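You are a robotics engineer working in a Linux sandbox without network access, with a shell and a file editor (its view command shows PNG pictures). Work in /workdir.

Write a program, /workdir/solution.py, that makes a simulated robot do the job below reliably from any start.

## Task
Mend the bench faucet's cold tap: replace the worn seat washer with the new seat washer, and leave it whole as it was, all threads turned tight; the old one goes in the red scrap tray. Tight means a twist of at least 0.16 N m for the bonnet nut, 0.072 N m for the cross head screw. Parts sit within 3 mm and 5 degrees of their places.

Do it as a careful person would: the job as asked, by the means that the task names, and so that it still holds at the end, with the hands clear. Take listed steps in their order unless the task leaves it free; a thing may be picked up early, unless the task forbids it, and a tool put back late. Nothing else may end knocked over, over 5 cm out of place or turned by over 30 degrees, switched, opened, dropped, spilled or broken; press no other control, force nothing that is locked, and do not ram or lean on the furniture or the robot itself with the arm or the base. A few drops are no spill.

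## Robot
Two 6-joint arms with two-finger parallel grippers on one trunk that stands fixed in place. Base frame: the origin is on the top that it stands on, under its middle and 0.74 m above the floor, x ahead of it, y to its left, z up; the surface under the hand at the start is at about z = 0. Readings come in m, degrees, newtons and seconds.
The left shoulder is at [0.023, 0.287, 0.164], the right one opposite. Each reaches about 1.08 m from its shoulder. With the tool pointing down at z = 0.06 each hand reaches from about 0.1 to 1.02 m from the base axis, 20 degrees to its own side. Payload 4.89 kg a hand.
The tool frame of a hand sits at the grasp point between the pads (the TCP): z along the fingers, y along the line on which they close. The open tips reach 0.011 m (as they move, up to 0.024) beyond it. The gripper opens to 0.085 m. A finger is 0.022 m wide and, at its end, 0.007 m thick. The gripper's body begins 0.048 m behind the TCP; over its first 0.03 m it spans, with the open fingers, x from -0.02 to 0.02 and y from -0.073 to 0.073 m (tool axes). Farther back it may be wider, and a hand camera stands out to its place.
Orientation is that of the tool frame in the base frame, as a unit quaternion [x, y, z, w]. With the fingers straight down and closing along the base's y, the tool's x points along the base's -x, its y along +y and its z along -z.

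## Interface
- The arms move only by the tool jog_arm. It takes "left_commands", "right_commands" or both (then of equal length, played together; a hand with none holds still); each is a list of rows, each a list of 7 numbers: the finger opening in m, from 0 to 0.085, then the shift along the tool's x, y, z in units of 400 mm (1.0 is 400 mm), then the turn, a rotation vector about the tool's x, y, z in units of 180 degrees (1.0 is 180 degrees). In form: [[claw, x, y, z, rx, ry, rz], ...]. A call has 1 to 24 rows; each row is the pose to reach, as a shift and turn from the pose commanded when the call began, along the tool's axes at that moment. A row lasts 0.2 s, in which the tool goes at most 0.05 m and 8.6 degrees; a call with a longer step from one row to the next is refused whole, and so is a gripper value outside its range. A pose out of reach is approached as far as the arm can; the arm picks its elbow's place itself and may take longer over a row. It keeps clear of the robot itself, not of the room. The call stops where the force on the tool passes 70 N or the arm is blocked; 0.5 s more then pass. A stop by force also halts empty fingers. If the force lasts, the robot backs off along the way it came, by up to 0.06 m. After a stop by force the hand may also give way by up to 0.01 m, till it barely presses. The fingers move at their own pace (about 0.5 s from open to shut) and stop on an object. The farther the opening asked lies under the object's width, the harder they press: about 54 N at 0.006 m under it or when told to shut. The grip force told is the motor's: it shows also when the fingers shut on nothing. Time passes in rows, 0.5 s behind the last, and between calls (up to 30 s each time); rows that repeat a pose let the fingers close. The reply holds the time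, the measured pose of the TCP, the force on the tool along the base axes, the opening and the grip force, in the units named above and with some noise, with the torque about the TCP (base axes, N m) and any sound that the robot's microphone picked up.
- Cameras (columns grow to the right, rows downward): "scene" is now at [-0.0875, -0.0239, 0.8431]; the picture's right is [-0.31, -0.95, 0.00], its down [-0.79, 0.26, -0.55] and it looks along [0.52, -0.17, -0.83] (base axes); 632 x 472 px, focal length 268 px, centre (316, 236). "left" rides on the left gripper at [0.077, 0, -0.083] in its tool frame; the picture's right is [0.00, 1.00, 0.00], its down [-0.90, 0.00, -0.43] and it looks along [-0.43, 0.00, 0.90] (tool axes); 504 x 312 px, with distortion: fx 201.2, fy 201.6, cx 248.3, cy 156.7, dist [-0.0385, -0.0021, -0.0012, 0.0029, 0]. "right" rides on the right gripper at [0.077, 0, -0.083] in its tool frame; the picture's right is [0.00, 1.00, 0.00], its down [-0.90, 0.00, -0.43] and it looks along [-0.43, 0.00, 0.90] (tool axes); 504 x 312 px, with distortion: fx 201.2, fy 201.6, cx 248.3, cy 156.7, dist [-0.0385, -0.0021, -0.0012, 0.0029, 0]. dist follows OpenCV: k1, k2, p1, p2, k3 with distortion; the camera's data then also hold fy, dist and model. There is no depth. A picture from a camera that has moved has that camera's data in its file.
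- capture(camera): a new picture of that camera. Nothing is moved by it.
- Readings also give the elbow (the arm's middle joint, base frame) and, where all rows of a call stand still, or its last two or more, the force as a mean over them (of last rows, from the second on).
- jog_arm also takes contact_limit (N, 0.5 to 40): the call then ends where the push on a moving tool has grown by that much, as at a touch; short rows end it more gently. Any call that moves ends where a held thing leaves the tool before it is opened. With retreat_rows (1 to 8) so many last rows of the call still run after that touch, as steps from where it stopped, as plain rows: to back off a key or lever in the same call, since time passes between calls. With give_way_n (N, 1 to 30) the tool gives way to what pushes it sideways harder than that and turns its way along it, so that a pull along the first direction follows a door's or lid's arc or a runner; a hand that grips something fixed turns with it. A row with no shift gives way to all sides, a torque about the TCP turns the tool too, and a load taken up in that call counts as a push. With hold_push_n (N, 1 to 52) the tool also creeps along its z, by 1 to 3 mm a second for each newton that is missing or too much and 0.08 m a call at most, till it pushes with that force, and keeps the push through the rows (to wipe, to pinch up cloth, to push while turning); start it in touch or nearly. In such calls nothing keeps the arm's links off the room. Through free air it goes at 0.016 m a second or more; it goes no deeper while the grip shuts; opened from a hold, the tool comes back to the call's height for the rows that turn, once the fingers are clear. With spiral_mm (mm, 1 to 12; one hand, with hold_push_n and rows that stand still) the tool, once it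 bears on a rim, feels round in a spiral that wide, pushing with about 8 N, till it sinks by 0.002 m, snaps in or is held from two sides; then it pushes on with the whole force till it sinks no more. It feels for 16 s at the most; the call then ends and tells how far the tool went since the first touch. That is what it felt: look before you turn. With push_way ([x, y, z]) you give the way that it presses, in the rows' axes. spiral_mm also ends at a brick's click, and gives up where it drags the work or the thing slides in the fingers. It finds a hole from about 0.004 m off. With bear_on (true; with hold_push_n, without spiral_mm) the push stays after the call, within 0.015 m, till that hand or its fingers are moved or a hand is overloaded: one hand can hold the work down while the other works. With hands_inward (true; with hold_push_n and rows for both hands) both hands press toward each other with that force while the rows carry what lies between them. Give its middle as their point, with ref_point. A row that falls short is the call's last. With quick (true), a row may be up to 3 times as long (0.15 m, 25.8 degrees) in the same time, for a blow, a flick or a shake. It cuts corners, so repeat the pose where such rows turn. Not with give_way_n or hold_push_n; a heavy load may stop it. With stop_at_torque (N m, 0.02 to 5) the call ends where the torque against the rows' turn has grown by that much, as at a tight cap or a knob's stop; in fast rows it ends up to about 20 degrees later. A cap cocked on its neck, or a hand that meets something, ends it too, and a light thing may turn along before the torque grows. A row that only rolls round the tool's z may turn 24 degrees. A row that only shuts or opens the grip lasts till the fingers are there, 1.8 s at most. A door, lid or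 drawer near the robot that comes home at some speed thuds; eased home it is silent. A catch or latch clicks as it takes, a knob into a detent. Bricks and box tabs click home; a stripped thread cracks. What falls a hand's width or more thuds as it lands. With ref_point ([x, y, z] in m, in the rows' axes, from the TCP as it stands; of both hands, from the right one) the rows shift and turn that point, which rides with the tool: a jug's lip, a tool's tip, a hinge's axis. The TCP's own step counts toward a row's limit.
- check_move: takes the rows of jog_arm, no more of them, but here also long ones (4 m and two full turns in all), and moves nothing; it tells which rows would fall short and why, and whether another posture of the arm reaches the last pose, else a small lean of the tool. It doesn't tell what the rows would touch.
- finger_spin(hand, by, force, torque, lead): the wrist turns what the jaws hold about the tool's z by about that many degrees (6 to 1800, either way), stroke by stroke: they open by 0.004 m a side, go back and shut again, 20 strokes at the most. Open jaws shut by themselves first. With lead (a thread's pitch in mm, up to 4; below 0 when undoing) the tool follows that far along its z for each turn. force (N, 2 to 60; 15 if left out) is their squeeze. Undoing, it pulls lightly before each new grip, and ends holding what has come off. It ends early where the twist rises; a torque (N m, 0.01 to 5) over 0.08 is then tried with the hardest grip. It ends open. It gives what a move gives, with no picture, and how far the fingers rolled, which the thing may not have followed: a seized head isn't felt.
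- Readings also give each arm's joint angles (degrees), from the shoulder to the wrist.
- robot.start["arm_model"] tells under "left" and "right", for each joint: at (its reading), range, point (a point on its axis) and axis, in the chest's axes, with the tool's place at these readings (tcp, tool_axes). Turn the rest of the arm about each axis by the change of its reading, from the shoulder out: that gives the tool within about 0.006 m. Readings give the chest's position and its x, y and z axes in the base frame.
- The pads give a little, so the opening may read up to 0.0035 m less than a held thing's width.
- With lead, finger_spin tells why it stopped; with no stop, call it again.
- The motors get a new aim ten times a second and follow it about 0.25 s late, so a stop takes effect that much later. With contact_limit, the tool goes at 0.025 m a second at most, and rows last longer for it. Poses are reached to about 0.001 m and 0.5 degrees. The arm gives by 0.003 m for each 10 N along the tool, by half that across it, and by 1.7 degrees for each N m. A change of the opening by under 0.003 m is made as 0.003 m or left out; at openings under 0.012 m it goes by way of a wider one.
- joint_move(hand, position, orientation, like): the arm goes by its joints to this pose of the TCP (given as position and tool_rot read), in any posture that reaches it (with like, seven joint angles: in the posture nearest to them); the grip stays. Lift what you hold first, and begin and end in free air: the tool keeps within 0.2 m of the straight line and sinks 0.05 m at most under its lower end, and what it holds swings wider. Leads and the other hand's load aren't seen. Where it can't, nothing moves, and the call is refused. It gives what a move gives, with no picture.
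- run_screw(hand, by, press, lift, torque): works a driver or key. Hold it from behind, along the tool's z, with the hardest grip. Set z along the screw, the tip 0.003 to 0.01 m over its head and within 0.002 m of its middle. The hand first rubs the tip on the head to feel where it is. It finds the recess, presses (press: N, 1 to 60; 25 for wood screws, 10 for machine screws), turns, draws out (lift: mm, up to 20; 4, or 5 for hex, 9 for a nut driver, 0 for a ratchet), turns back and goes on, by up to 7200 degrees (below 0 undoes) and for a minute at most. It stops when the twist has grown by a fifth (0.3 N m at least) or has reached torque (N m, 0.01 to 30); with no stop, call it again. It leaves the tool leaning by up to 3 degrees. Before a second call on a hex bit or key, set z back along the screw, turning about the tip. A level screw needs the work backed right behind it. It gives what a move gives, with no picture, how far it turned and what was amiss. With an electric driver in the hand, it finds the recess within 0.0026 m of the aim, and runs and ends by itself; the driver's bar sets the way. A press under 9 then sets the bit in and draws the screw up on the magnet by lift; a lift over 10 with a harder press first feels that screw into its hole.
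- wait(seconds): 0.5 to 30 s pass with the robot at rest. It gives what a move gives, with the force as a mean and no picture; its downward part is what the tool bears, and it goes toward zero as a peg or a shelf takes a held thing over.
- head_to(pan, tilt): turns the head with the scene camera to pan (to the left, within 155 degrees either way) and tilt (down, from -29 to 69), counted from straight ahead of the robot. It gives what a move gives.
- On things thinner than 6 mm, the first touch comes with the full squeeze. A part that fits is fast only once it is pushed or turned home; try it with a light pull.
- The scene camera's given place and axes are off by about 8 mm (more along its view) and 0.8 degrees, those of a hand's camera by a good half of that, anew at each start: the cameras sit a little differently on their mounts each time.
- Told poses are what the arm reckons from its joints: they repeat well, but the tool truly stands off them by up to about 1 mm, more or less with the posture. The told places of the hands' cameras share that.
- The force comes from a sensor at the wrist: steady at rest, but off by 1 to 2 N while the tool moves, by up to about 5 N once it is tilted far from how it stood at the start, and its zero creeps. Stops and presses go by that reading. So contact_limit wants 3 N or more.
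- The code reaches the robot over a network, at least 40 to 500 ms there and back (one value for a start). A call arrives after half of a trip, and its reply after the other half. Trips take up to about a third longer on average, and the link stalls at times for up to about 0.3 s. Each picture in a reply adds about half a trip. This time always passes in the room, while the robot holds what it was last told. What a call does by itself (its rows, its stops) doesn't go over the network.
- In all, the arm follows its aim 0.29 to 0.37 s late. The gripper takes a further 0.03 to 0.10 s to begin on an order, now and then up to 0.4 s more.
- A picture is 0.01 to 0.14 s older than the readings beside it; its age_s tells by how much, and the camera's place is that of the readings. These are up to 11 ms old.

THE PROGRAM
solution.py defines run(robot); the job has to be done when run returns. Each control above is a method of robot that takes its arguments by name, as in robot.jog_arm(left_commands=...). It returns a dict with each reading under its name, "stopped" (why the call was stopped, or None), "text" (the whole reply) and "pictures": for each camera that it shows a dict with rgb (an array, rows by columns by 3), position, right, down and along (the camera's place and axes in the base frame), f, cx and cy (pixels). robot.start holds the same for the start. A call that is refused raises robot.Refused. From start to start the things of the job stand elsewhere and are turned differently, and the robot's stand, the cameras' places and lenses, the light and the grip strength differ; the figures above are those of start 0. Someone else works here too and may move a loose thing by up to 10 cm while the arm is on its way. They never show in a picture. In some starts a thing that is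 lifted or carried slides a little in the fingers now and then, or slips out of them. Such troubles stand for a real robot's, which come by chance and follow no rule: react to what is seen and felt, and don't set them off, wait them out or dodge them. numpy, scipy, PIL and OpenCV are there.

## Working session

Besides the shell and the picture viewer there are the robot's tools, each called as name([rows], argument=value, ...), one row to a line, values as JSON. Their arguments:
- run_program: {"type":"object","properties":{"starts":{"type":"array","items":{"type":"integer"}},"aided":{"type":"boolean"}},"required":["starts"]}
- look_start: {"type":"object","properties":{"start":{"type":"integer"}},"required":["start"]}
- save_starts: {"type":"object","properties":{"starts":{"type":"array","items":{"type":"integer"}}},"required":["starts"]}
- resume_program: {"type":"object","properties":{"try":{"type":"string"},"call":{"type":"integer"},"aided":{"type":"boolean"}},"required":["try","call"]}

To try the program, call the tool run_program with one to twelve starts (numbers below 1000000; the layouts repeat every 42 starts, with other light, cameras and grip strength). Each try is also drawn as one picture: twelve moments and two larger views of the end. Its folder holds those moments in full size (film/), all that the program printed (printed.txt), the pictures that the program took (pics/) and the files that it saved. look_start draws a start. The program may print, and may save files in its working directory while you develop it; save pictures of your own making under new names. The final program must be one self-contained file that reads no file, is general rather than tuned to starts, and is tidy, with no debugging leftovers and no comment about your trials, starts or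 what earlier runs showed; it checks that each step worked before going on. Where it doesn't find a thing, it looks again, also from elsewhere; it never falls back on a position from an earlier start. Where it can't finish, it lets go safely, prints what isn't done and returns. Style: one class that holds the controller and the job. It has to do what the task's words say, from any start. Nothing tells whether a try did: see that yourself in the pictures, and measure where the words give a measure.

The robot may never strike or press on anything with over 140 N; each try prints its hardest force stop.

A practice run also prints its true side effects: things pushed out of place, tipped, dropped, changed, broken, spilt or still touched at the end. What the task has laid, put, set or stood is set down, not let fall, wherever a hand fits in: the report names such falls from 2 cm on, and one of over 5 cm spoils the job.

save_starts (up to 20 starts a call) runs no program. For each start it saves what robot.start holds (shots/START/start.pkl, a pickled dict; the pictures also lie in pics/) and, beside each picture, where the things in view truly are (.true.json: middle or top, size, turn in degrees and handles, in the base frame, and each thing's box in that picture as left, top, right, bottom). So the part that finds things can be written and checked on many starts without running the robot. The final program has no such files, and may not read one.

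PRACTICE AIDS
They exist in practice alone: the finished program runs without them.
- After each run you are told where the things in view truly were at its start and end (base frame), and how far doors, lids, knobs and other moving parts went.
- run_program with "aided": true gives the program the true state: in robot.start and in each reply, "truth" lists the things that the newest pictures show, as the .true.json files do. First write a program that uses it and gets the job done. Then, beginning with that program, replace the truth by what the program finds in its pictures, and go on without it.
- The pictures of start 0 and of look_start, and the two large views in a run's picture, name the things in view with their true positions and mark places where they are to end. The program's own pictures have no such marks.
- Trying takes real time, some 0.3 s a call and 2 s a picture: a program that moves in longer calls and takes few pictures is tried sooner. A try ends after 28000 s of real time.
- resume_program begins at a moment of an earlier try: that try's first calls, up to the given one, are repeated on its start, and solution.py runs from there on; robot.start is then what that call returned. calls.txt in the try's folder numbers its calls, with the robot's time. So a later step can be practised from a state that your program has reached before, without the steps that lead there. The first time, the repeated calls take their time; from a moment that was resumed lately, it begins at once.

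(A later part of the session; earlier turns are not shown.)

```bash
cd /workdir && sed -n 420,900p core.py
```

```text
    def hand_over(self):
        """Puts the working hand to rest and brings the other to its lookout."""
        self.travel(np.array(LOOKOUT[self.hand], float))
        self.move(np.array(REST[self.hand], float))
        self.control(OTHER[self.hand])
        self.move(np.array(LOOKOUT[self.hand], float))

    def use(self, hand):
        if hand != self.hand:
            self.hand_over()
        if hand not in self.camera_error:
            self.calibrate_camera()

    def room_at(self, place):
        """The worker's least clearance upright over this place on the bench, at any yaw."""
        middle = self.heading(self.worker, place)
        poses = np.array([pose_at(place, 0.022, middle + turn) for turn in range(-150, 151, 50)])
        return self.clearance_above(self.worker, poses).min()

    def is_free(self, place, part, spacing=0.056):
        """Whether the worker has room at this place, so far from other parts and nearly as far from the mat's edges."""
        others = [other.foot for key, other in self.loose.items() if key is not part]
        return (distance(self.free, place).min() < 0.014 and distance(self.off_mat, place).min() > spacing - 0.02
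                and all(distance(place, foot) > spacing for foot in others))

    def free_spots(self):
        """Empty places on the mat where the worker has room: the roomy ones first, by their distance from the tap."""
        spots = sorted(self.free, key=lambda spot: distance(spot, self.tap))
        return (spot for spacing in (0.075, 0.064) for spot in spots if self.is_free(spot, self.held, spacing))

    # ------------------------------------------------------------------ seeing

    def snap(self):
        """A picture from the working hand, with colour layers that are zero on the bench's mat."""
        picture = dict(self.robot.capture(camera=self.hand)["pictures"][self.hand])
        logs = np.log(cv2.GaussianBlur(picture["rgb"].astype(np.float32), (0, 0), 0.7) + 4)
        layers = np.dstack([logs[..., 0] - logs[..., 1], logs[..., 2] - logs[..., 1], logs.mean(2)])
        if self.hand not in self.tint:
            bench = layers[:len(layers) * 3 // 5].reshape(-1, 3)
            greenest = np.median(bench[bench[:, 0] < np.percentile(bench[:, 0], 40)], 0)
            self.tint[self.hand] = np.median(bench[abs(bench - greenest)[:, :2].max(1) < 0.1], 0)
        picture["layers"] = layers - self.tint[self.hand]
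        picture["error"] = self.camera_error.get(self.hand, np.zeros(6))
        picture["loose"] = dict(self.loose)
        return picture

    @staticmethod
    def camera(picture):
        """Place and axes (as rows) of a picture's camera, corrected for how it sits on its mount."""
        axes = np.array([picture["right"], picture["down"], picture["along"]])
        error = picture["error"]
        return picture["position"] + error[:3] @ axes, Rotation.from_rotvec(error[3:]).as_matrix() @ axes

    def project(self, picture, places):
        """Pixels (column, row) of places in the base frame."""
        eye, axes = self.camera(picture)
        seen = (places - eye) @ axes.T
        x, y = np.moveaxis(seen[..., :2] / np.maximum(seen[..., 2:], 1e-3), -1, 0)
        k1, k2, p1, p2, k3 = picture["dist"]
        r2 = np.minimum(x * x + y * y, 3)
        scale = 1 + r2 * (k1 + r2 * (k2 + r2 * k3))
        return np.stack([picture["cx"] + picture["f"] * (x * scale + 2 * p1 * x * y + p2 * (r2 + 2 * x * x)),
                         picture["cy"] + picture["fy"] * (y * scale + p1 * (r2 + 2 * y * y) + 2 * p2 * x * y)], -1)

    def sample(self, picture, layers, places):
        """What three layers of a picture hold at a grid of places; not a number where it doesn't show them."""
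        pixels = self.project(picture, places).astype(np.float32)
        return cv2.remap(layers, pixels, None, cv2.INTER_LINEAR, borderValue=(np.nan,) * 3)

    def plan_view(self, picture, centre, height, half, cell):
        """The picture redrawn from above on a level plane: the cells' places and masks by colour."""
        places = plane(centre, height, half, cell)
        red, blue, light = np.moveaxis(self.sample(picture, picture["layers"], places), -1, 0)
        odd = (abs(red) > 0.16) | (abs(blue) > 0.2) | (abs(light + 0.25) > 0.8)
        return {"places": places, "cell": cell, "light": np.nan_to_num(light, nan=-3.0), "brown": red - blue,
                "mat": (abs(red) < 0.12) & (abs(blue) < 0.14) & (abs(light + 0.17) < 0.73),
                "wood": (red - blue > 0.3) & (abs(red - 0.42) < 0.28) & (abs(blue + 0.37) < 0.33) & (light > -0.75),
                "shown": ~np.isnan(light),
                "odd": odd,
                "pale": odd & (light > -0.7),
                "brass": blue < -0.5,
                "blue": blue - red > 0.5,
                "red": (red > 0.65) & (blue > -0.3),
                "yellow": (blue < -0.75) & (red < 0.7)}

    @staticmethod
    def blobs(view, mask, least):
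        """The mask's patches that are at least so wide, measured in metres."""
        found, cell, corner = [], view["cell"], view["places"][0, 0]
        for contour in cv2.findContours(mask.astype(np.uint8), cv2.RETR_EXTERNAL, cv2.CHAIN_APPROX_SIMPLE)[0]:
            outline = np.ascontiguousarray(contour[:, :, ::-1])
            _, (first, second), angle = cv2.minAreaRect(outline)
            if min(first, second) * cell >= least:
                moments = cv2.moments(cv2.convexHull(outline))
                centre = corner + np.array([moments["m10"], moments["m01"], 0]) * cell / moments["m00"]
                found.append(Blob(centre, (min(first, second) + 1) * cell, (max(first, second) + 1) * cell,
                                  angle + 90 * (second > first), cv2.contourArea(outline) / (first * second)))
        return found

    def cap_blobs(self, view, colour):
        return [blob for blob in self.blobs(view, view[colour], 0.016)
                if blob.short < 0.029 and blob.long < 0.04 and blob.fill > 0.6]

    def find_caps(self, picture):
        """The blue and the red cap, known by their size and their distance from each other."""
        view = self.plan_view(picture, (0.33, 0), CAP_HEIGHT, (0.25, 0.55), 0.001)
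        pairs = [(blue.centre, red.centre) for blue in self.cap_blobs(view, "blue")
                 for red in self.cap_blobs(view, "red") if abs(distance(blue.centre, red.centre) - TAP_SPACING) < 0.01]
        return min(pairs, key=lambda pair: abs(distance(*pair) - TAP_SPACING), default=None)

    def find_driver(self, picture, near=(0.33, 0), half=(0.3, 0.75), cell=0.0015):
        """Middle of the driver's yellow handle; what looks yellow on the faucet is a reflection."""
        view = self.plan_view(picture, near, DRIVER.foot + DRIVER.sight, half, cell)
        faucet = self.tap - TAP_SPACING / 2 * unit(self.tap_yaw)
        blobs = [blob for blob in self.blobs(view, view["yellow"], 0.009)
                 if blob.short < 0.045 and blob.long < 0.13 and distance(blob.centre, faucet) > 0.19]
        return max(blobs, key=lambda blob: blob.short * blob.long).centre if blobs else None

    def find_tray(self, picture):
        view = self.plan_view(picture, (0.33, 0), TRAY_RIM, (0.33, 0.8), 0.002)
        misfit = lambda blob: max(abs(blob.short - TRAY_SIZE[0]), abs(blob.long - TRAY_SIZE[1]))
        return min((blob for blob in self.blobs(view, view["red"], 0.07) if misfit(blob) < 0.025 and blob.fill > 0.85),
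                   key=misfit, default=None)

    def dark_spots(self, view, size):
        """Lone dark patches about so wide on mat, wood or tray, darkest first, each with how brown it is."""
        cells = size / view["cell"]
        smooth = ndimage.gaussian_filter(view["light"], cells / 5.6)
        ring = np.round(1.1 * cells * unit(np.arange(0, 360, 22.5))[:, :2]).astype(int)
        around = lambda layer: np.array([np.roll(layer, shift, (0, 1)) for shift in ring])
        contrast = around(smooth).min(0) - smooth
        peaks = (contrast > 0.3) & (contrast == ndimage.maximum_filter(contrast, int(1.5 * cells)))
        peaks &= around(view["wood"] | view["mat"] | view["red"]).mean(0) > 0.7
        for peak in sorted(map(tuple, np.argwhere(peaks)), key=lambda peak: -contrast[peak]):
            dark = view["light"] < smooth[peak] + 0.6 * contrast[peak]
            dark &= distance(view["places"], view["places"][peak]) < 1.1 * size
            for blob in self.blobs(view, dark, 0.5 * size):
                if blob.long < 1.55 * size:
                    yield blob, np.median(view["brown"][dark])

    def stands_alone(self, part, picture, seen):
        """Whether what a picture shows at this point is neither an open finger nor one of the other things."""
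        column, row = self.project(picture, seen) - [picture["cx"], picture["cy"]]
        if row > 0.2 * picture["f"] and abs(column) > 0.35 * picture["f"]:
            return False
        eye = self.camera(picture)[0]
        low, *sight = eye + (seen - eye) * (np.r_[0.01, 0.05:0.15:0.01][:, None] - eye[2]) / (seen[2] - eye[2])
        others = [(place.foot, other.width * (1.3 if other.looks == part.looks else 0.8))
                  for other, place in self.loose.items() if other is not part]
        others += [(self.driver, 0.04), ((0, 0), 0.08)] + [(place, 0.1) for place in self.base.values()]
        return self.room.query(sight)[0].min() > 0.02 and all(distance(low, at) > radius for at, radius in others)

    def find_washer(self, part, picture, near, half, cell, bias):
        """A black washer, on the board or beside it.

        At the board's edge a positive bias favours its lying on the board, a negative one on the mat.
        """
        view = self.plan_view(picture, near, 0.01, half, cell)
        eye = self.camera(picture)[0]
        patches = ndimage.label(ndimage.binary_opening(view["wood"], iterations=round(0.003 / cell)))[0]
        for blob, brown in self.dark_spots(view, part.width):
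            if blob.short < 0.0105 or brown > 0.8 or not self.stands_alone(part, picture, blob.centre):
                continue
            middles = part.sight + np.array([[0], [BOARD_TOP]])
            low, high = eye + (blob.centre - eye) * (middles - eye[2]) / (0.01 - eye[2]) - part.sight * UP
            near = (patches > 0) & (distance(view["places"], low) < 0.045)
            board = view["places"][near]
            if len(board) > 20:
                nearest = patches[near] == patches[near][np.argmin(distance(board, low))]
                hull = cv2.convexHull(board[nearest, :2].astype(np.float32))
                inside = sum(cv2.pointPolygonTest(hull, tuple(place[:2]), True) for place in (low, high))
                if inside + 0.007 + bias > 0:
                    return Place(high)
            return Place(low, board=board[::max(1, len(board) // 1500)])
        return None

    def find_part(self, part, picture, near, half=0.14, cell=0.0005, bias=0.0):
        """The place of a loose part: of the whole, lone patches of its size, the one nearest to near."""
        if not part.looks:
            return self.find_washer(part, picture, near, half, cell, bias)
        view = self.plan_view(picture, near, part.sight, half, cell)
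        border = ~ndimage.binary_erosion(view["shown"], iterations=round(0.003 / cell))
        steps, (least, most) = round(0.002 / cell), sorted([part.width, part.length])
        for colour in part.looks:
            mask = ndimage.binary_opening(ndimage.binary_closing(view[colour], iterations=steps), iterations=steps)
            patches = ndimage.label(mask)[0]
            blobs = [blob for blob in self.blobs(view, ~np.isin(patches, patches[border]) & mask, 0.5 * least)
                     if blob.short < 1.5 * part.width and 0.6 * part.width < blob.long < 1.8 * most
                     and self.stands_alone(part, picture, blob.centre)]
            if blobs:
                blob = min(blobs, key=lambda blob: distance(blob.centre, near))
                return Place(blob.centre * [1, 1, 0], blob.angle)
        return None

    def on_faucet(self, places):
        """Coordinates along and across the faucet, from its middle."""
        return [(places - self.tap) @ unit(self.tap_yaw + turn) + shift for turn, shift in ((0, TAP_SPACING / 2), (90, 0))]

    def change(self, first, picture):
        """For each pixel 1 if it shows something new, -1 if the same as at first or a shadow, 0 if it tells nothing."""
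        now = picture["layers"] - np.median(picture["layers"] - first["layers"], (0, 1))
        low, high = (bound(first["layers"], (4, 4, 1)) for bound in (ndimage.minimum_filter, ndimage.maximum_filter))
        new = ((now < low - [0.12, 0.12, 0.65]) | (now > high + [0.12, 0.12, 0.2])).any(-1)
        votes = np.where(new, 1, -1).astype(np.float32) * (np.maximum(now, high)[..., 2] > -0.9)
        known = [(self.tap + 0.08 * UP, 0.07, 0.024), (self.driver * [1, 1, 0] + STAND_TOP * UP, 0.1, 0.022)]
        known += [(place.foot, part.length, np.hypot(part.width, part.length) / 2 + 0.008)
                  for part, place in chain(first["loose"].items(), self.loose.items())]
        for foot, height, radius in known:
            rim = foot + radius * unit(np.arange(0, 360, 30))
            outline = self.project(picture, np.r_[rim, rim + height * UP]).clip(-3000, 3000).astype(np.int32)
            cv2.fillConvexPoly(votes, cv2.convexHull(outline), 0)
        return votes

    def find_change(self, part, pictures):
        """The place of a part by what is new on the bench or on the faucet's deck."""
        cell, size = 0.001, min(part.width, part.length)
        places = plane(BENCH[0], 0.0, BENCH[1], cell)
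        along, across = self.on_faucet(places)
        on_deck = (abs(along) < DECK[0] + 0.004) & (abs(across) < DECK[1] + 0.004)
        places[..., 2] = size / 2 + DECK[2] * on_deck
        votes = np.nan_to_num([self.sample(picture, self.change(first, picture), places)
                               for first, picture in zip(self.first_pictures[self.hand], pictures)])
        ayes, noes = votes.clip(0, 1).sum(0), -votes.clip(-1, 0).sum(0)
        lead = (ayes - 0.5 * noes).clip(0) * (np.hypot(np.maximum(0, abs(along) - TAP_SPACING / 2), across) > PLATE_RADIUS)
        smooth = ndimage.gaussian_filter(lead, 0.3 * np.sqrt(part.width * part.length) / cell)
        self.dbg = votes, lead > 1, places
        peak = np.unravel_index(np.argmax(smooth), smooth.shape)
        near = (distance(places, places[peak]) < 0.75 * max(part.width, part.length)) & (on_deck == on_deck[peak])
        return smooth[peak], np.average(places[near], 0, lead[near] + 1e-9), (lead[near] > 1).sum() * cell ** 2 / part.width / part.length

    def search_part(self, part, pictures=()):
        self.loose[part] = self.search(lambda picture: self.find_part(part, picture, *BENCH), part.name, pictures)

    def find_stand_hole(self, near):
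        view = self.plan_view(self.snap(), near, STAND_TOP, 0.03, 0.0003)
        holes = [blob.centre for blob, _ in self.dark_spots(view, 0.007)]
        return min(holes, key=lambda hole: distance(hole, near), default=None)

    def search(self, find, what, pictures=()):
        """Looks in these pictures, then from one lookout after another, until find sees the thing."""
        for picture in chain(pictures, map(self.look_out, islice(self.lookout_shifts, len(LOOKOUT_SHIFTS)))):
            found = find(picture)
            if found is not None:
                return found
        raise RuntimeError(f"the {what} is not to be seen")

    def look_out(self, shift):
        lookout = np.array(LOOKOUT[self.hand], float) + [shift[0], shift[1] * SIDE[self.hand], 0, 0, 0]
        if self.route(lookout):
            self.travel(lookout)
        return self.snap()

    def look_round(self, poses):
        self.open_wide()
        pictures = []
        for pose in poses:
            self.travel(pose)
            pictures.append({**self.snap(), "pose": pose})
        return pictures

    def sight_caps(self):
        """Takes the first pictures from all round the tap. Gives each cap seen: picture, 0 if cold or 1 if hot, pixel."""
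        yaws = sorted(self.yaws_at(self.tap, self.tap_yaw, 90))
        poses = [pose_at(self.tap, 0.33, yaw) for yaw in yaws[::-1]] + [pose_at(self.tap, 0.23, yaw) for yaw in yaws]
        self.first_pictures[self.hand] = self.look_round(poses)
        sightings = []
        for picture, (number, colour) in product(self.first_pictures[self.hand], enumerate(("blue", "red"))):
            place = self.tap - number * TAP_SPACING * unit(self.tap_yaw)
            for blob in self.cap_blobs(self.plan_view(picture, place, CAP_HEIGHT, 0.035, 0.0004), colour)[:1]:
                sightings.append((picture, number, self.project(picture, blob.centre)))
        return sightings

    def calibrate_camera(self):
        """Learns from the two caps how the camera sits, and where the taps are."""
        for _ in range(3):
            sightings = self.sight_caps()
            seen = np.bincount([number for _, number, _ in sightings], minlength=2)
            if seen.max() >= 4:
                break
            self.note_taps(*self.search(self.find_caps, "faucet"))
        else:
            raise RuntimeError("the caps are not to be seen from near by")

        def misfit(guess):
            places = np.column_stack([guess[6:].reshape(2, 2), [CAP_HEIGHT] * 2])
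            errors = [self.project({**picture, "error": guess[:6]}, places[number]) - pixel
                      for picture, number, pixel in sightings]
            return np.r_[np.ravel(errors) / 0.6, guess[:3] / 0.004, guess[3:6] / 0.007]

        guess = np.r_[np.zeros(6), self.tap[:2], (self.tap - TAP_SPACING * unit(self.tap_yaw))[:2]]
        fit = least_squares(misfit, guess, x_scale=0.003, loss="soft_l1").x
        self.camera_error[self.hand] = fit[:6]
        self.first_pictures[self.hand] = [{**first, "error": fit[:6]} for first in self.first_pictures[self.hand]]
        if seen.min() >= 2:
            self.note_taps(fit[6:8], fit[8:10])

    def note_taps(self, cold, hot):
        self.tap = np.array([cold[0], cold[1], 0])
        self.tap_yaw = np.degrees(np.arctan2(cold[1] - hot[1], cold[0] - hot[0]))

    def map_room(self, pictures):
        """Finds the side wall and the free mat, and stacks points where things stand."""
        cell = 0.01
        views = [self.plan_view(picture, (0.42, 0.05), 0.0, (0.35, 0.9), cell / 2) for picture in pictures]
        mat, wood, red = (ndimage.binary_opening(np.any([view[colour] for view in views], 0), iterations=2)[::2, ::2]
                          for colour in ("mat", "wood", "red"))
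        places = views[0]["places"][::2, ::2]
        self.wall = places[0, mat.sum(0) >= 5, 1].max() + cell
        self.off_mat = places[~mat]
        self.free = places[ndimage.distance_transform_edt(np.pad(mat, 1))[1:-1, 1:-1] * cell > 0.035][::2]
        patches = ndimage.label(wood)[0]
        board = np.isin(patches, patches[wood & (distance(places, self.driver) < 0.06)])
        low = mat | ndimage.binary_fill_holes(board) | (places[..., 0] < 0.16)
        tall = ndimage.binary_opening(~low & ~red & (places[..., 0] > 0.38), np.ones((7, 7)))
        behind_front = places[..., 0] - np.maximum.accumulate(places[..., 0] * ~tall)
        heights = np.minimum(0.27, 2.7 * np.maximum(cell * (ndimage.distance_transform_edt(~low) - 1), behind_front))
        along, across = ((places - self.tap) @ unit(self.tap_yaw + turn) for turn in (0, 90))
        known = (abs(along + 0.05) < 0.17) & (abs(across) < 0.1) | (distance(places, self.tray.centre) < 0.1)
        heights[known] = 0.02 * ~low[known]
        in_tray = [abs((places - self.tray.centre) @ unit(self.tray.angle + turn)) < size / 2 - 0.008
                   for turn, size in zip((90, 0), TRAY_SIZE)]
        heights[np.all(in_tray, 0)] = 0
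        heights[(abs(along + 0.05) < 0.125) & (abs(across) < 0.055)] = 0.06
        spout = [(-0.05 - 0.1 * k, -0.115 * k) for k in np.linspace(0, 1, 17)]
        for a, b in [(0, 0), (-TAP_SPACING, 0)] + spout:
            heights[np.hypot(along - a, across - b) < (0.008 if b else 0.018)] = FAUCET_TOP
        heights[distance(places, self.driver) < 0.018] = FAUCET_TOP
        tops = (places + heights[..., None] * UP).reshape(-1, 3)
        points = (tops - np.arange(0, 0.27, 0.02)[:, None, None] * UP).reshape(-1, 3)
        self.room = cKDTree(points[points[:, 2] > 0.012])

    # ------------------------------------------------------------ handling parts

    def open_wide(self):
        self.gap[self.hand] = OPEN

    def over_tap(self, part, yaw, up=0.0):
        return pose_at(self.tap, part.foot + part.hang + up, yaw)

    def hover_over_tap(self, yaw):
        self.travel(pose_at(self.tap, FAUCET_TOP + 0.03 + (self.held.hang if self.held else FINGER_REACH), yaw))

    def note_axis(self):
        """Shut on something fixed, the hand is drawn onto the tap's axis along the closing line."""
        self.axis_touches = self.axis_touches[-5:] + [(self.measured_axes()[:2, 1], self.reading("position")[:2])]
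        lines = np.array([line for line, _ in self.axis_touches] + list(0.3 * np.eye(2)))
        offsets = [line @ (place - self.tap[:2]) for line, place in self.axis_touches] + [0, 0]
        self.tap = self.tap + [*np.linalg.lstsq(lines, np.array(offsets), rcond=None)[0], 0]

    def grip_at_tap(self, part, yaw):
        self.hover_over_tap(yaw)
        self.open_for(part)
        self.settle(pose_at(self.tap, FAUCET_TOP + 0.003 + FINGER_REACH, yaw))
        if not self.feel(self.over_tap(part, yaw), force=6):
            raise Missed(f"something is in the way of the fingers at the {part.name}")
        self.settle(self.over_tap(part, yaw))
        if not self.close_on(part) or self.reading("finger_gap") < min(part.width, part.length) - 0.0035:
            self.open_for(part)
            raise Missed(f"the {part.name} is not on the tap")

    def pull_free(self):
        """Draws the held part up off the tap, with no more force than it may take. False if it stays."""
        start, force = self.height(), self.held.pull
        for pull in np.r_[np.arange(28, force, 9), force]:
            self.follow(np.r_[self.pose[:2], start + pull * GIVE, self.pose[3:]], step=0.001)
            if self.height() > start + 0.6 * pull * GIVE and self.reading("force")[2] > -min(12, 0.6 * pull):
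                return self.feel(np.r_[self.pose[:2], FAUCET_TOP + self.held.hang, self.pose[3:]], 12)
        self.relax()
        return False

    def set_down(self, pose):
        """Lowers the held part until the bench takes it, and lets go. Gives the pose where it did."""
        part = self.held
        self.travel(shifted(pose, up=0.025))
        if self.feel(shifted(pose, up=-0.006), step=0.002):
            raise RuntimeError(f"the {part.name} met nothing to stand on")
        pose = self.measured_pose()
        self.open_for(part)
        self.move(shifted(pose, up=0.05), step=0.015)
        return pose

    def note_parked(self, part, pose):
        self.parked[part] = pose_at(pose, part.hang, pose[3])
        self.loose[part] = Place(pose[:3] * [1, 1, 0])

    def park(self):
        """Stands the held part on a free spot of the mat."""
        part = self.held
        self.fitted_yaw.setdefault(part, self.pose[3])
        for spot in self.free_spots():
            pose = pose_at(spot, part.hang, self.yaws_at(spot, self.pose[3], 15, near=self.pose[3])[0])
            if self.route(pose):
                return self.note_parked(part, self.set_down(pose))
        raise RuntimeError(f"there is no room for the {part.name}")

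    def pick_up(self, part):
        """Takes a part in the way that it was held before if it still stands where it was put, else afresh."""
        pose = self.parked.pop(part, None)
        if pose is not None:
            self.open_wide()
            self.travel(shifted(pose, up=0.06))
            seen = self.find_part(part, self.snap(), pose[:2])
            self.loose[part] = seen or self.loose[part]
            if seen and distance(seen.foot, pose) < 0.009:
                self.open_for(part)
                self.settle(shifted(pose, up=0.05))
                if self.feel(pose, force=5):
                    self.settle(pose)
                    self.close_on(part)
                if not self.holds_round_sides(part):
                    self.let_be(part)
        if not self.held:
            self.take_loose(part)
        del self.loose[part]
        self.rise(0.03)

    def lower_onto_tap(self, part, yaw):
        """Lowers the held part, feeling round the axis for the way in. False if there is none.

        A part that stops too high may only have slid in the fingers; setting it on its rim tells which it is.
        """
        fit, seat = FITS[part], self.over_tap(part, yaw)
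        self.hover_over_tap(yaw)
        rings = [radius * unit(yaw + turn) for radius in (0.001, 0.002) for turn in np.arange(0, 360, 0.06 / radius)]
        slack = fit.slack
        for trial, shift in enumerate([np.zeros(3)] * 2 + rings):
            if trial % 6 == 1 and fit.sink:
                slack = self.touch_down(seat + [*(0.005 * unit(yaw + 90)), 0, 0], fit.clear) - fit.sink
                self.move(shifted(self.pose, up=0.006))
            self.touch_down(seat + [*shift, 0, 0], fit.clear)
            if fit.shove:
                self.bear(fit.shove)
                self.bear(2)
            if self.height() - seat[2] < slack:
                return True
            self.move(shifted(self.pose, up=0.006))
        return False

    def put_on_tap(self, part, yaw):
        for _ in range(3):
            if self.lower_onto_tap(part, yaw):
                return
            self.take_afresh(part)
        raise RuntimeError(f"the {part.name} doesn't go into its place")

    def press_home(self, part):
        """Lets go and presses on the part's top with the fingertips. True if it is down as far as it belongs."""
        fit = FITS[part]
        top = pose_at(self.tap, fit.top + FINGER_REACH, self.pose[3])
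        self.open_for(part)
        self.move(shifted(top, up=0.014), step=0.015)
        self.set_fingers(fit.spread)
        standing = self.touch_down(top, 0.014)
        for push in (fit.push, 1.25 * fit.push) if fit.push and standing < 0.006 else ():
            self.follow(shifted(self.pose, up=-push * GIVE - max(0, standing)), step=0.002)
            self.bear(3)
            standing = self.height() - top[2]
            if standing < 0.001:
                break
        self.rise(0.012)
        return -0.0028 < standing < 0.0016

    # ------------------------------------------------------------- loose parts

    @staticmethod
    def pinch(foot, yaws, lean, pad):
        """Poses with the fingertips just over the ground, and a part at this offset along the pads' width."""
        sine, axes = np.sin(np.radians(lean)), frame([(0, 0, 0, yaw, lean) for yaw in yaws])
        tips = foot + (0.0015 + FINGER_HALF_WIDTH * abs(sine) + pad * sine) * UP - pad * axes[..., 0]
        return np.column_stack([tips - FINGER_REACH * axes[..., 2], yaws, np.full(len(yaws), lean)])

    def loose_grips(self, part, failed):
        """Poses that hold a loose part, and their costs: dear are leaning, neighbours and yaws that have failed."""
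        foot, angle, board = self.loose[part]
        around = [board, self.room.data[self.room.query_ball_point(foot, 0.06)]]
        around += [place.foot + other.width / 2 * unit(np.arange(0, 360, 30))
                   for other, place in self.loose.items() if other is not part]
        around = np.concatenate(around) - foot
        yaws = np.arange(-240.0, 241, 10)
        ahead = around @ unit(yaws).T
```

```bash
cd /workdir && sed -n 900,1450p core.py
```

```text
        ahead = around @ unit(yaws).T
        across = abs(around @ unit(yaws + 90).T) - max(part.width, part.length) / 2 - 0.016
        askew = 0 if angle is None else 4 * np.sin(np.radians((1 if part is CARTRIDGE else 2) * (yaws - angle))) ** 2
        askew += sum(30 * np.cos(np.radians(yaws - yaw)) ** 4 for yaw in failed)
        poses, costs = [], []
        for lean in (0, 15, -15, 25, -25, 35, 45, 55):
            sine, cosine = np.sin(np.radians(lean)), np.cos(np.radians(lean))
            middle = -np.sign(lean) * min(FINGER_HALF_WIDTH, 0.005 + 0.00012 * abs(lean))
            pads = np.clip(middle + np.array([0, 0.004, -0.004, 0.007, -0.007]), -FINGER_HALF_WIDTH, FINGER_HALF_WIDTH)
            beside = abs(ahead - pads[:, None, None] * cosine) - FINGER_HALF_WIDTH * cosine - 0.008 * abs(sine)
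            spare = np.maximum(beside, across).min(1, initial=0.006)
            cost = 100 * abs(pads - middle)[:, None] - 250 * spare + 5 * (spare < 0.0015) + 10 * (spare < -0.002)
            poses.append(self.pinch(foot, yaws, lean, pads[cost.argmin(0), None]))
            costs.append(cost.min(0) + askew + 1.5 * (lean != 0) + abs(lean) / 25)
        return np.concatenate(poses), np.concatenate(costs)

    def grip_choices(self, part, failed=()):
        """For each hand the grips that its arm has room for, best first; the better hand comes first."""
        poses, costs = self.loose_grips(part, failed)
        change, choices = abs(poses[:, 3:] - self.pose[3:]), []
        helping = 50 if self.is_free(self.loose[part].foot, part) else 4
        for hand in SIDE:
            clearance = self.clearance_above(hand, poses)
            cost = costs + helping * (hand != self.worker) + 2 * (hand != self.hand) - 30 * np.minimum(clearance, 0.07)
            cost += 500 * np.maximum(0, MARGIN - clearance) + change.sum(1) / 300 + (change.max(1) > 3)
            order = [k for k in np.argsort(cost) if clearance[k] > LEAST_MARGIN]
            if order:
                choices.append((cost[order[0]], hand, poses[order]))
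        return [choice[1:] for choice in sorted(choices, key=lambda choice: choice[0])]

    def plan_grip(self, part, failed):
        """Changes to the hand that takes a loose part best, and gives the pose."""
        for hand, poses in self.grip_choices(part, failed):
            self.use(hand)
            for pose in poses[:40]:
                if self.route(shifted(pose, back=0.06), pose):
                    return pose
        raise RuntimeError(f"no hand can reach the {part.name}")

    def grip_loose(self, part):
        """Shuts a hand on a loose part, wherever and however it lies."""
        failed, spare, looks = [], max(0, part.length - part.width) + 0.015, 0
        for _ in range(18):
            pose = self.plan_grip(part, failed)
            self.open_wide()
            self.travel(shifted(pose, back=0.06))
            bias = (0.0, 0.008, -0.008)[len(failed) % 3]
            seen = self.find_part(part, self.snap(), self.loose[part].foot, bias=bias)
            if not seen:
                failed.append(pose[3])
                self.search_part(part)
                continue
            if distance(seen.foot, self.loose[part].foot) > 0.02:
                failed, looks = [], 0
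            self.loose[part], hand, looks = seen, self.hand, looks + 1
            better = self.plan_grip(part, failed)
            changed = distance(better, pose) > 0.012 or any(abs(better - pose)[3:] > 10)
            if hand != self.hand or changed and looks < 3:
                continue
            if changed:
                self.travel(shifted(better, back=0.06))
            self.open_for(part, spare)
            self.settle(shifted(better, back=0.055))
            with suppress(OutOfReach):
                self.feel(better)
            if np.linalg.norm(self.reading("position") - better[:3]) < 0.004 and self.close_on(part):
                return
            failed.append(better[3])
            looks = 0
            self.open_for(part, spare)
            self.move(shifted(self.measured_pose(), back=0.05), step=0.015)
        raise RuntimeError(f"the {part.name} can't be gripped")

    def shift_loose(self, lean):
        """Carries the part just gripped to a free spot and sets it down at this lean. Gives the hand's yaw there."""
        part, held = self.held, self.measured_pose()
        middle = min(part.width, part.length) / 2 * UP
        offset = (self.loose[part].foot + middle - held[:3]) @ frame(held)
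        self.move(shifted(held, up=0.008, back=0.01), step=0.005)
        for spot in self.free_spots():
            for yaw in self.yaws_at(spot, held[3], 30, near=held[3]):
                pose = np.r_[spot + middle + 0.001 * UP - frame((0, 0, 0, yaw, lean)) @ offset, yaw, lean]
                if self.clearance_above(self.hand, pose)[0] > (MARGIN if lean < 60 else LEAST_MARGIN) and self.route(pose):
                    self.set_down(pose)
                    self.loose[part] = Place(spot)
                    return yaw
        raise RuntimeError(f"there is no room for the {part.name}")

    def round_at(self, part, pose):
        """Shuts again at this pose, which centres the part along the closing line. True if on its round sides."""
        self.open_for(part, max(0, part.length - part.width) + 0.025)
        self.turn_to(pose[3])
        self.settle(pose)
        self.close_on(part)
        return self.holds_round_sides(part)

    def take_loose(self, part):
        """Ends with the worker holding the part upright and centred between its fingers."""
        for _ in range(8):
            self.grip_loose(part)
            pose, foot = self.measured_pose(), self.loose[part].foot
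            if self.hand != self.worker or abs(pose[4]) > 2 or not self.is_free(foot, part):
                self.shift_loose(pose[4])
                continue
            self.loose[part] = Place(pose[:3] * [1, 1, 0])
            yaws = [self.yaws_at(pose, pose[3] + turn, 180, near=pose[3])[0] for turn in (90, 0, 135, 45)]
            if part is CARTRIDGE and self.upend_cartridge(*yaws[:2]):
                continue
            round_at = lambda yaws: [yaw for yaw in yaws if self.round_at(part, pose_at(pose, part.hang, yaw))]
            sides = round_at(yaws[:2]) or round_at(yaws[2:])
            if len(sides) == 2 and (part is not NUT or self.find_flats(NUT)):
                return
            self.let_be(part)
            if len(sides) == 1:
                self.upend(part, sides[0])
        raise RuntimeError(f"the {part.name} can't be stood upright")

    def find_flats(self, part):
        """Shuts on a six-sided part, at other yaws if need be, until the pads lie on two flats."""
        pose = self.pose
        for turn in (0, 20, -20, 40):
            self.open_for(part)
            self.turn_to(pose[3] + turn)
            if not self.close_on(part) or self.reading("finger_gap") < part.width + 0.0005:
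                return self.held is not None
        return True

    def let_be(self, part):
        self.open_for(part, 0.04)
        self.rise(0.06)

    def upend_cartridge(self, aside, across):
        """Looks along the last grip's closing line to see which way the brass stem points. False if that is up."""
        foot = self.loose[CARTRIDGE].foot
        self.let_be(CARTRIDGE)
        self.turn_to(aside)
        view = self.plan_view(self.snap(), foot, 0.005, 0.025, 0.0005)
        stem = np.median(view["places"][view["brown"] > np.percentile(view["brown"], 97)], 0) - foot
        if abs(stem @ unit(aside)) > 0.008:
            self.feel(pose_at(foot, CARTRIDGE.hang, aside))
            return False
        yaw = across + 180 * (stem @ unit(across) > 0)
        self.loose[CARTRIDGE] = Place(foot + (stem @ unit(yaw) + 0.014) * unit(yaw))
        self.upend(CARTRIDGE, yaw)
        return True

    def upend(self, part, yaw):
        """Takes a part by its round sides and tips it by a quarter turn, the end on the camera's side going up."""
        foot, pad = self.loose[part].foot, min(0, part.length / 2 - 0.0115)
        middle = self.heading(self.hand, foot)
        near = middle + np.clip((yaw - middle + 180) % 360 - 180, 8 - WRIST_RANGE, WRIST_RANGE - 8)
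        for lean in (-15, 0) if part.width > 0.02 else (0,):
            pose = self.pinch(foot, [near], lean, pad)[0]
            if self.route(shifted(pose, up=0.05), pose):
                self.travel(shifted(pose, up=0.05))
                self.open_for(part, 0.03)
                if self.feel(pose) and self.close_on(part):
                    return self.shift_loose(66)
                self.let_be(part)
        return yaw

    def take_afresh(self, part):
        """Puts the held part down and takes it again; a cap or nut that has tumbled is stood on its other end."""
        self.park()
        yaw = self.parked.pop(part)[3]
        if part in self.dropped and part in (CAP, NUT):
            self.upend(part, self.upend(part, yaw))
        self.pick_up(part)

    def retrieve(self, part):
        """Finds a part that has slipped out, back on the tap or on the bench, and stands it on the mat."""
        self.loose.pop(part, None)
        self.open_for(part)
        self.rise(0.04)
        with suppress(Missed):
            if distance(self.pose, self.tap) < 0.1 and part is NUT:
                self.take_off_nut()
            elif distance(self.pose, self.tap) < 0.1:
                self.take_off(part)
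        if part not in self.loose:
            self.search_part(part)
        self.lay_ready(part)

    # -------------------------------------------------------------- the driver

    def locate_driver(self, yaw):
        """Two sightings a quarter turn apart: the driver stands where their upright planes cross."""
        self.open_wide()
        for _ in range(4):
            yaws = self.yaws_at(self.driver, yaw + 90, 180, near=yaw)[:1] + [yaw]
            planes = []
            for look in yaws:
                self.travel(pose_at(self.driver, 0.22, look))
                picture = self.snap()
                middle = self.find_driver(picture, self.driver, 0.15, 0.0005)
                if middle is not None:
                    normal = np.cross(middle - self.camera(picture)[0], UP)[:2]
                    planes.append((normal, normal @ middle[:2], middle))
            if len(planes) < 2:
                self.driver = self.search(self.find_driver, "screwdriver")
            elif max(distance(plane[2], self.driver) for plane in planes) > 0.025:
                self.driver = planes[1][2]
            else:
                self.driver = np.r_[np.linalg.solve([p[0] for p in planes], [p[1] for p in planes]), 0]
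                return
        raise RuntimeError("the screwdriver can't be located")

    def take_driver(self):
        """Draws the driver from its stand by two flats of its handle, and notes where its tip is."""
        for _ in range(4):
            yaw = self.yaws_at(self.driver, self.driver_yaw, 60)[0]
            self.locate_driver(yaw)
            self.open_for(DRIVER)
            self.settle(pose_at(self.driver, 0.19, yaw))
            if self.feel(pose_at(self.driver, DRIVER.foot + DRIVER.hang, yaw), force=5) and self.find_flats(DRIVER):
                break
            self.open_for(DRIVER)
            self.rise(0.08)
        else:
            raise RuntimeError("the screwdriver can't be gripped")
        gripped = self.measured_pose()
        self.driver_yaw = gripped[3]
        self.feel(shifted(gripped, up=0.05), force=10)
        self.move(shifted(gripped, up=0.11))
        hole = self.find_stand_hole(gripped)
        if hole is not None:
            self.driver = hole
        self.tip = np.array([(self.driver - gripped[:3]) @ frame(gripped)[:, 0], 0, DRIVER.hang])

    def tip_over(self, place, height, yaw):
        """The upright pose that has the driver's tip at this place and height."""
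        return np.r_[np.r_[place[:2], height] - frame((0, 0, 0, yaw, 0)) @ self.tip, yaw, 0]

    def return_driver(self):
        """Slides the driver back into its stand, turned as it was."""
        for radius in (0.0025, 0.005):
            self.travel(self.tip_over(self.driver, STAND_TOP + 0.07, self.driver_yaw))
            hole = self.find_stand_hole(self.driver)
            if hole is not None:
                self.driver = hole
            for shift in [np.zeros(3), *(radius * unit(self.driver_yaw + np.array([0, 180, 60, 240, 120, 300])))]:
                pose = self.tip_over(self.driver + shift, DRIVER.foot, self.driver_yaw)
                if self.touch_down(pose, STAND_TOP + 0.014 - DRIVER.foot) < 0.02:
                    self.open_for(DRIVER)
                    self.rise(0.07)
                    return
                self.rise(0.008)
        raise RuntimeError("the screwdriver doesn't go into its stand")

    def gauge_tip(self, yaw):
        """Touches the handle's top with the tip, which tells how far the driver has slid in the fingers."""
        slid = self.touch_down(self.tip_over(self.tap + 0.0135 * unit(yaw + 90), HANDLE_TOP, yaw), 0.02, 0.008)
        if slid < -0.007:
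            raise RuntimeError("the driver's tip doesn't meet the handle")
        self.tip[2] += slid
        self.rise(0.018)
        return slid

    def screw_stroke(self, start, turn, twist):
        """Sets the tip on the screw at a yaw and turns it, up to this twist. True if the tip has ended in the recess."""
        self.settle(self.tip_over(self.tap, self.screw_level + 0.012, start))
        self.follow(shifted(self.pose, up=-0.0145), step=0.004)
        if self.height() - self.tip[2] > self.screw_level + 0.004:
            return False
        rise = SCREW_PITCH * turn / 360
        whole = self.roll(turn, up=rise, pivot=self.tip, stop_at_torque=twist)
        tip = self.reading("position") + self.measured_axes() @ self.tip
        if not -0.002 < tip[2] - self.screw_level - rise < 0.0015 or (turn > 0 and not whole):
            return False
        self.tip[:2] += 0.7 * ((self.tap - tip) * [1, 1, 0] @ self.measured_axes())[:2]
        self.screw_level = min(tip[2], self.screw_level + max(0, rise) + 0.0004, SCREW_LOOSE)
        return True

    def lift_tip(self):
        self.follow(shifted(self.pose, up=self.height() + 0.012 - self.pose[2]), step=0.005)

    def screw_strokes(self, sense, twist):
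        """Turns the screw stroke after stroke, feeling round for the recess. Tells of each whether it was in."""
        start = self.heading(self.hand, self.tap) - sense * (WRIST_RANGE - 10)
        self.travel(self.tip_over(self.tap, FAUCET_TOP + 0.03, start))
        self.gauge_tip(start)
        hits, misses, guess = 0, 0, self.tip[:2].copy()
        for _ in range(40):
            engaged = self.screw_stroke(start, 270 * sense, twist)
            yield engaged
            self.lift_tip()
            self.roll(start - self.pose[3], pivot=self.tip)
            slid = self.gauge_tip(start)
            if engaged:
                hits, misses, guess = hits + 1, 0, self.tip[:2].copy()
            elif abs(slid) < 0.001:
                misses += 1
                self.tip[:2] = guess + 0.0015 * np.array(TIP_TRIALS[misses % len(TIP_TRIALS)])
            if hits == 16 or misses == len(TIP_TRIALS):
                return

    def twist(self):
        """Torque about the vertical; positive where the hand turns clockwise against something."""
        return self.reading("torque")[2]

    def wring(self, target, zero, step, pivot=(0, 0, 0)):
        """Turns on clockwise in small steps. True once the twist is reached, False at the wrist's end."""
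        while self.twist() - zero < target:
            if self.pose[3] - step < self.heading(self.hand, self.tap) - WRIST_RANGE:
                return False
            self.roll(-step, pivot=pivot)
        return True

    # ----------------------------------------------------------------- the job

    def survey(self):
        """Looks the bench over with both hands and chooses the arm that has most room for the work."""
        for hand in sorted(SIDE, key=lambda hand: SIDE[hand] * self.reading("position", hand)[1]):
            self.control(hand)
            self.move(np.array(LOOKOUT[hand], float))
        self.control("right")
        pictures = [self.snap()]
        self.hand_over()
        pictures.append(self.snap())
        self.note_taps(*self.search(self.find_caps, "faucet", pictures))
        self.tray = self.search(self.find_tray, "scrap tray", pictures)
        self.driver = self.search(self.find_driver, "screwdriver", pictures)
        self.map_room(pictures)
        self.search_part(NEW_WASHER, pictures[::-1])
        view = self.plan_view(pictures[1], self.driver, BOARD_TOP, 0.3, 0.003)
        boards = [blob for blob in self.blobs(view, view["wood"], 0.15) if distance(blob.centre, self.driver) < 0.12]
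        self.driver_yaw = boards[0].angle + 90 if boards else 0.0
        self.worker = max(SIDE, key=self.merit)
        self.free = [spot for spot in self.free if distance(spot, self.tap) < 0.55 and self.room_at(spot) > MARGIN]

    def merit(self, hand):
        """How much room this arm has between the tap and the driver, and at the tray."""
        places = np.linspace(self.tap[:2], self.driver[:2], 6)
        poses = [pose_at(place, z, self.heading(hand, place)) for place in places for z in (0.2, 0.29)]
        at_tray = self.tray_pose(hand)
        return min(0.07, self.clearance(hand, poses).min()) - (0.035 if at_tray is None else at_tray[4] / 1500)

    def lay_ready(self, part):
        self.take_loose(part)
        self.note_parked(part, self.measured_pose())
        self.open_for(part)
        self.rise(0.05)

    def find_axis(self):
        """Grips the handle from two sides, which centres the hand on it."""
        self.use(self.worker)
        square = self.yaws_at(self.tap, self.tap_yaw, 180)[0]
        for turn in (30, -30):
            self.grip_at_tap(HANDLE, square + turn)
            self.note_axis()
            self.open_for(HANDLE)
            self.rise(0.06)

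    def take_off(self, part):
        self.grip_at_tap(part, self.yaws_at(self.tap, self.tap_yaw, 180)[0])
        if not self.pull_free():
            raise RuntimeError(f"the {part.name} doesn't come off")
        self.park()

    def undo_screw(self):
        """Turns the screw out until it is off its thread."""
        self.take_driver()
        levels, hits = [], 0
        for engaged in self.screw_strokes(1, 0.35):
            levels, hits = levels + [self.screw_level], hits + engaged
            steady = len(levels) > 2 and levels[-1] < levels[-3] + 0.0006
            if levels[-1] > SCREW_LOOSE - 0.0017 and (steady or hits >= SCREW_STROKES):
                break
        self.lift_tip()
        self.return_driver()

    def take_off_handle(self):
        """Undoes the screw, which stays in the handle, and lifts both off."""
        for _ in range(4):
            self.undo_screw()
            self.grip_at_tap(HANDLE, self.yaws_at(self.tap, self.tap_yaw, 180)[0])
            if self.pull_free():
                self.screw_level = SCREW_LOOSE
                return self.park()
            self.open_for(HANDLE)
        raise RuntimeError("the handle doesn't come off")

    def regrip_nut(self, yaw):
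        height = self.height()
        self.open_for(NUT)
        self.turn_to(yaw)
        self.settle(pose_at(self.tap, height, yaw))
        if not self.close_on(NUT):
            raise RuntimeError("the bonnet nut is not on the tap")
        self.note_axis()

    def take_off_nut(self):
        start = min(self.yaws_at(self.tap, self.tap_yaw + 90, 60))
        self.grip_at_tap(NUT, start)
        for _ in range(10):
            self.roll(240, up=NUT_PITCH * 240 / 360 + 0.0005)
            self.note_axis()
            if self.height() > NUT.foot + NUT.hang + 0.003 and self.pull_free():
                return self.park()
            self.regrip_nut(start)
        raise RuntimeError("the bonnet nut doesn't come off")

    def take_off_worn_washer(self):
        if self.tray_pose(self.worker) is None:
            self.use(OTHER[self.worker])
        self.grip_at_tap(WORN_WASHER, self.yaws_at(self.tap, self.tap_yaw, 180)[0])
        if not self.pull_free():
            raise RuntimeError("the worn washer doesn't come out")

    def scrap_worn_washer(self):
        """Sets the worn washer down in the tray, once a close look has shown that this still stands there."""
        if not self.held:
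            self.pick_up(WORN_WASHER)
        steady = False
        for _ in range(5):
            pose = self.tray_pose(self.hand)
            if pose is None:
                break
            if steady:
                self.loose[WORN_WASHER] = Place(self.set_down(pose)[:3] * [1, 1, 0])
                return
            self.travel(shifted(pose, up=0.18))
            before = self.tray.centre
            self.tray = self.find_tray(self.snap()) or self.search(self.find_tray, "scrap tray")
            steady = distance(before, self.tray.centre) < 0.02
        raise RuntimeError("the scrap tray is out of reach")

    def tray_pose(self, hand):
        """The most upright pose that has a held washer on the tray's floor, well inside its rim."""
        inside = [self.tray.centre + along * unit(self.tray.angle) + across * unit(self.tray.angle + 90)
                  for along in (0, 0.02, -0.02, 0.035, -0.035) for across in (0, 0.018, -0.018)]
        for lean in (0, 12, 24):
            for place in inside:
                height = 0.008 + FINGER_HALF_WIDTH * np.sin(np.radians(lean))
                poses = np.array([shifted(pose_at(place, height, yaw, lean), back=FINGER_REACH)
                                  for yaw in self.heading(hand, place) + np.arange(-140, 141, 20)])
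                clearance = self.clearance_above(hand, poses)
                if clearance.max() > MARGIN:
                    return poses[np.argmax(np.minimum(clearance, 0.05) - abs(np.arange(15) - 7) * 1e-4)]
        return None

    def refit(self, part):
        self.use(self.worker)
        self.pick_up(part)
        yaw = self.fitted_yaw.get(part, self.yaws_at(self.tap, self.tap_yaw, 180)[0])
        for _ in range(3):
            self.put_on_tap(part, yaw)
            if self.press_home(part):
                return
            self.grip_at_tap(part, yaw)
            if not self.pull_free():
                break
            self.take_afresh(part)
        raise RuntimeError(f"the {part.name} doesn't go home")

    def refit_nut(self):
        self.pick_up(NUT)
        start = self.heading(self.hand, self.tap) + WRIST_RANGE - 10
        self.put_on_tap(NUT, start)
        for _ in range(12):
            zero = self.twist()
            self.follow(shifted(self.pose, up=-0.0012), step=0.002)
            if not self.roll(-240, up=-NUT_PITCH * 240 / 360, stop_at_torque=0.2) or self.twist() - zero > 0.12:
                if self.wring(NUT_TWIST, zero, 1):
                    break
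            self.note_axis()
            self.relax()
            self.regrip_nut(self.yaws_at(self.tap, self.pose[3], 60, near=start)[0])
        else:
            raise RuntimeError("the bonnet nut doesn't get tight")
        self.relax()
        if not self.press_home(NUT):
            raise RuntimeError("the bonnet nut has jammed before it was down")

    def drive_screw(self):
        """Turns the screw in. True once it is down and tight."""
        zero = self.twist()
        for engaged in self.screw_strokes(-1, 0.1):
            stiff = self.readings["stopped"] or self.twist() - zero > 0.06
            if engaged and stiff and self.screw_level < SCREW_TIGHT + 0.0015:
                self.bear(9)
                if self.wring(SCREW_TWIST, zero, 12, pivot=self.tip):
                    self.relax()
                    return True
        return False

    def tighten_screw(self):
        for _ in range(3):
            self.take_driver()
            tight = self.drive_screw()
            self.lift_tip()
            self.return_driver()
            if tight:
                return
        raise RuntimeError("the screw doesn't get tight")

    def clear_hand(self):
        self.open_wide()
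        self.travel(np.array(LOOKOUT[self.hand], float))

    def let_go_safely(self):
        """Puts down whatever is still held and lifts the hand clear."""
        try:
            if self.held is DRIVER:
                self.return_driver()
            elif self.held and self.pull_free():
                self.park()
            self.held = None
            self.set_fingers(min(OPEN, self.reading("finger_gap") + 0.012))
            self.feel(shifted(self.pose, up=max(0.0, 0.21 - self.pose[2])), force=10)
        except (RuntimeError, self.robot.Refused) as trouble:
            print("Could not clear the hand:", trouble)

    def do_step(self):
        """Does the next step. If a part slips out on the way, getting it back becomes the next one."""
        _, step, arguments = self.todo[0]
        try:
            getattr(self, step)(*arguments)
            self.todo.pop(0)
        except Dropped as drop:
            if drop.part is DRIVER or len(self.dropped) > 5:
                raise
            self.dropped.append(drop.part)
            if step.startswith(("take_off", "lay_ready", "retrieve")):
                self.todo.pop(0)
            self.todo.insert(0, (f"pick up the {drop.part.name}, which has slipped out", "retrieve", (drop.part,)))

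    def work(self):
        try:
            while self.todo:
                self.do_step()
            print("The cold tap has its new washer and is whole again.")
        except (RuntimeError, self.robot.Refused) as trouble:
            print(f"Stopped: {trouble}. Not done: {'; '.join(step[0] for step in self.todo)}.")
            self.let_go_safely()


def run(robot):
    FaucetMender(robot).work()
```

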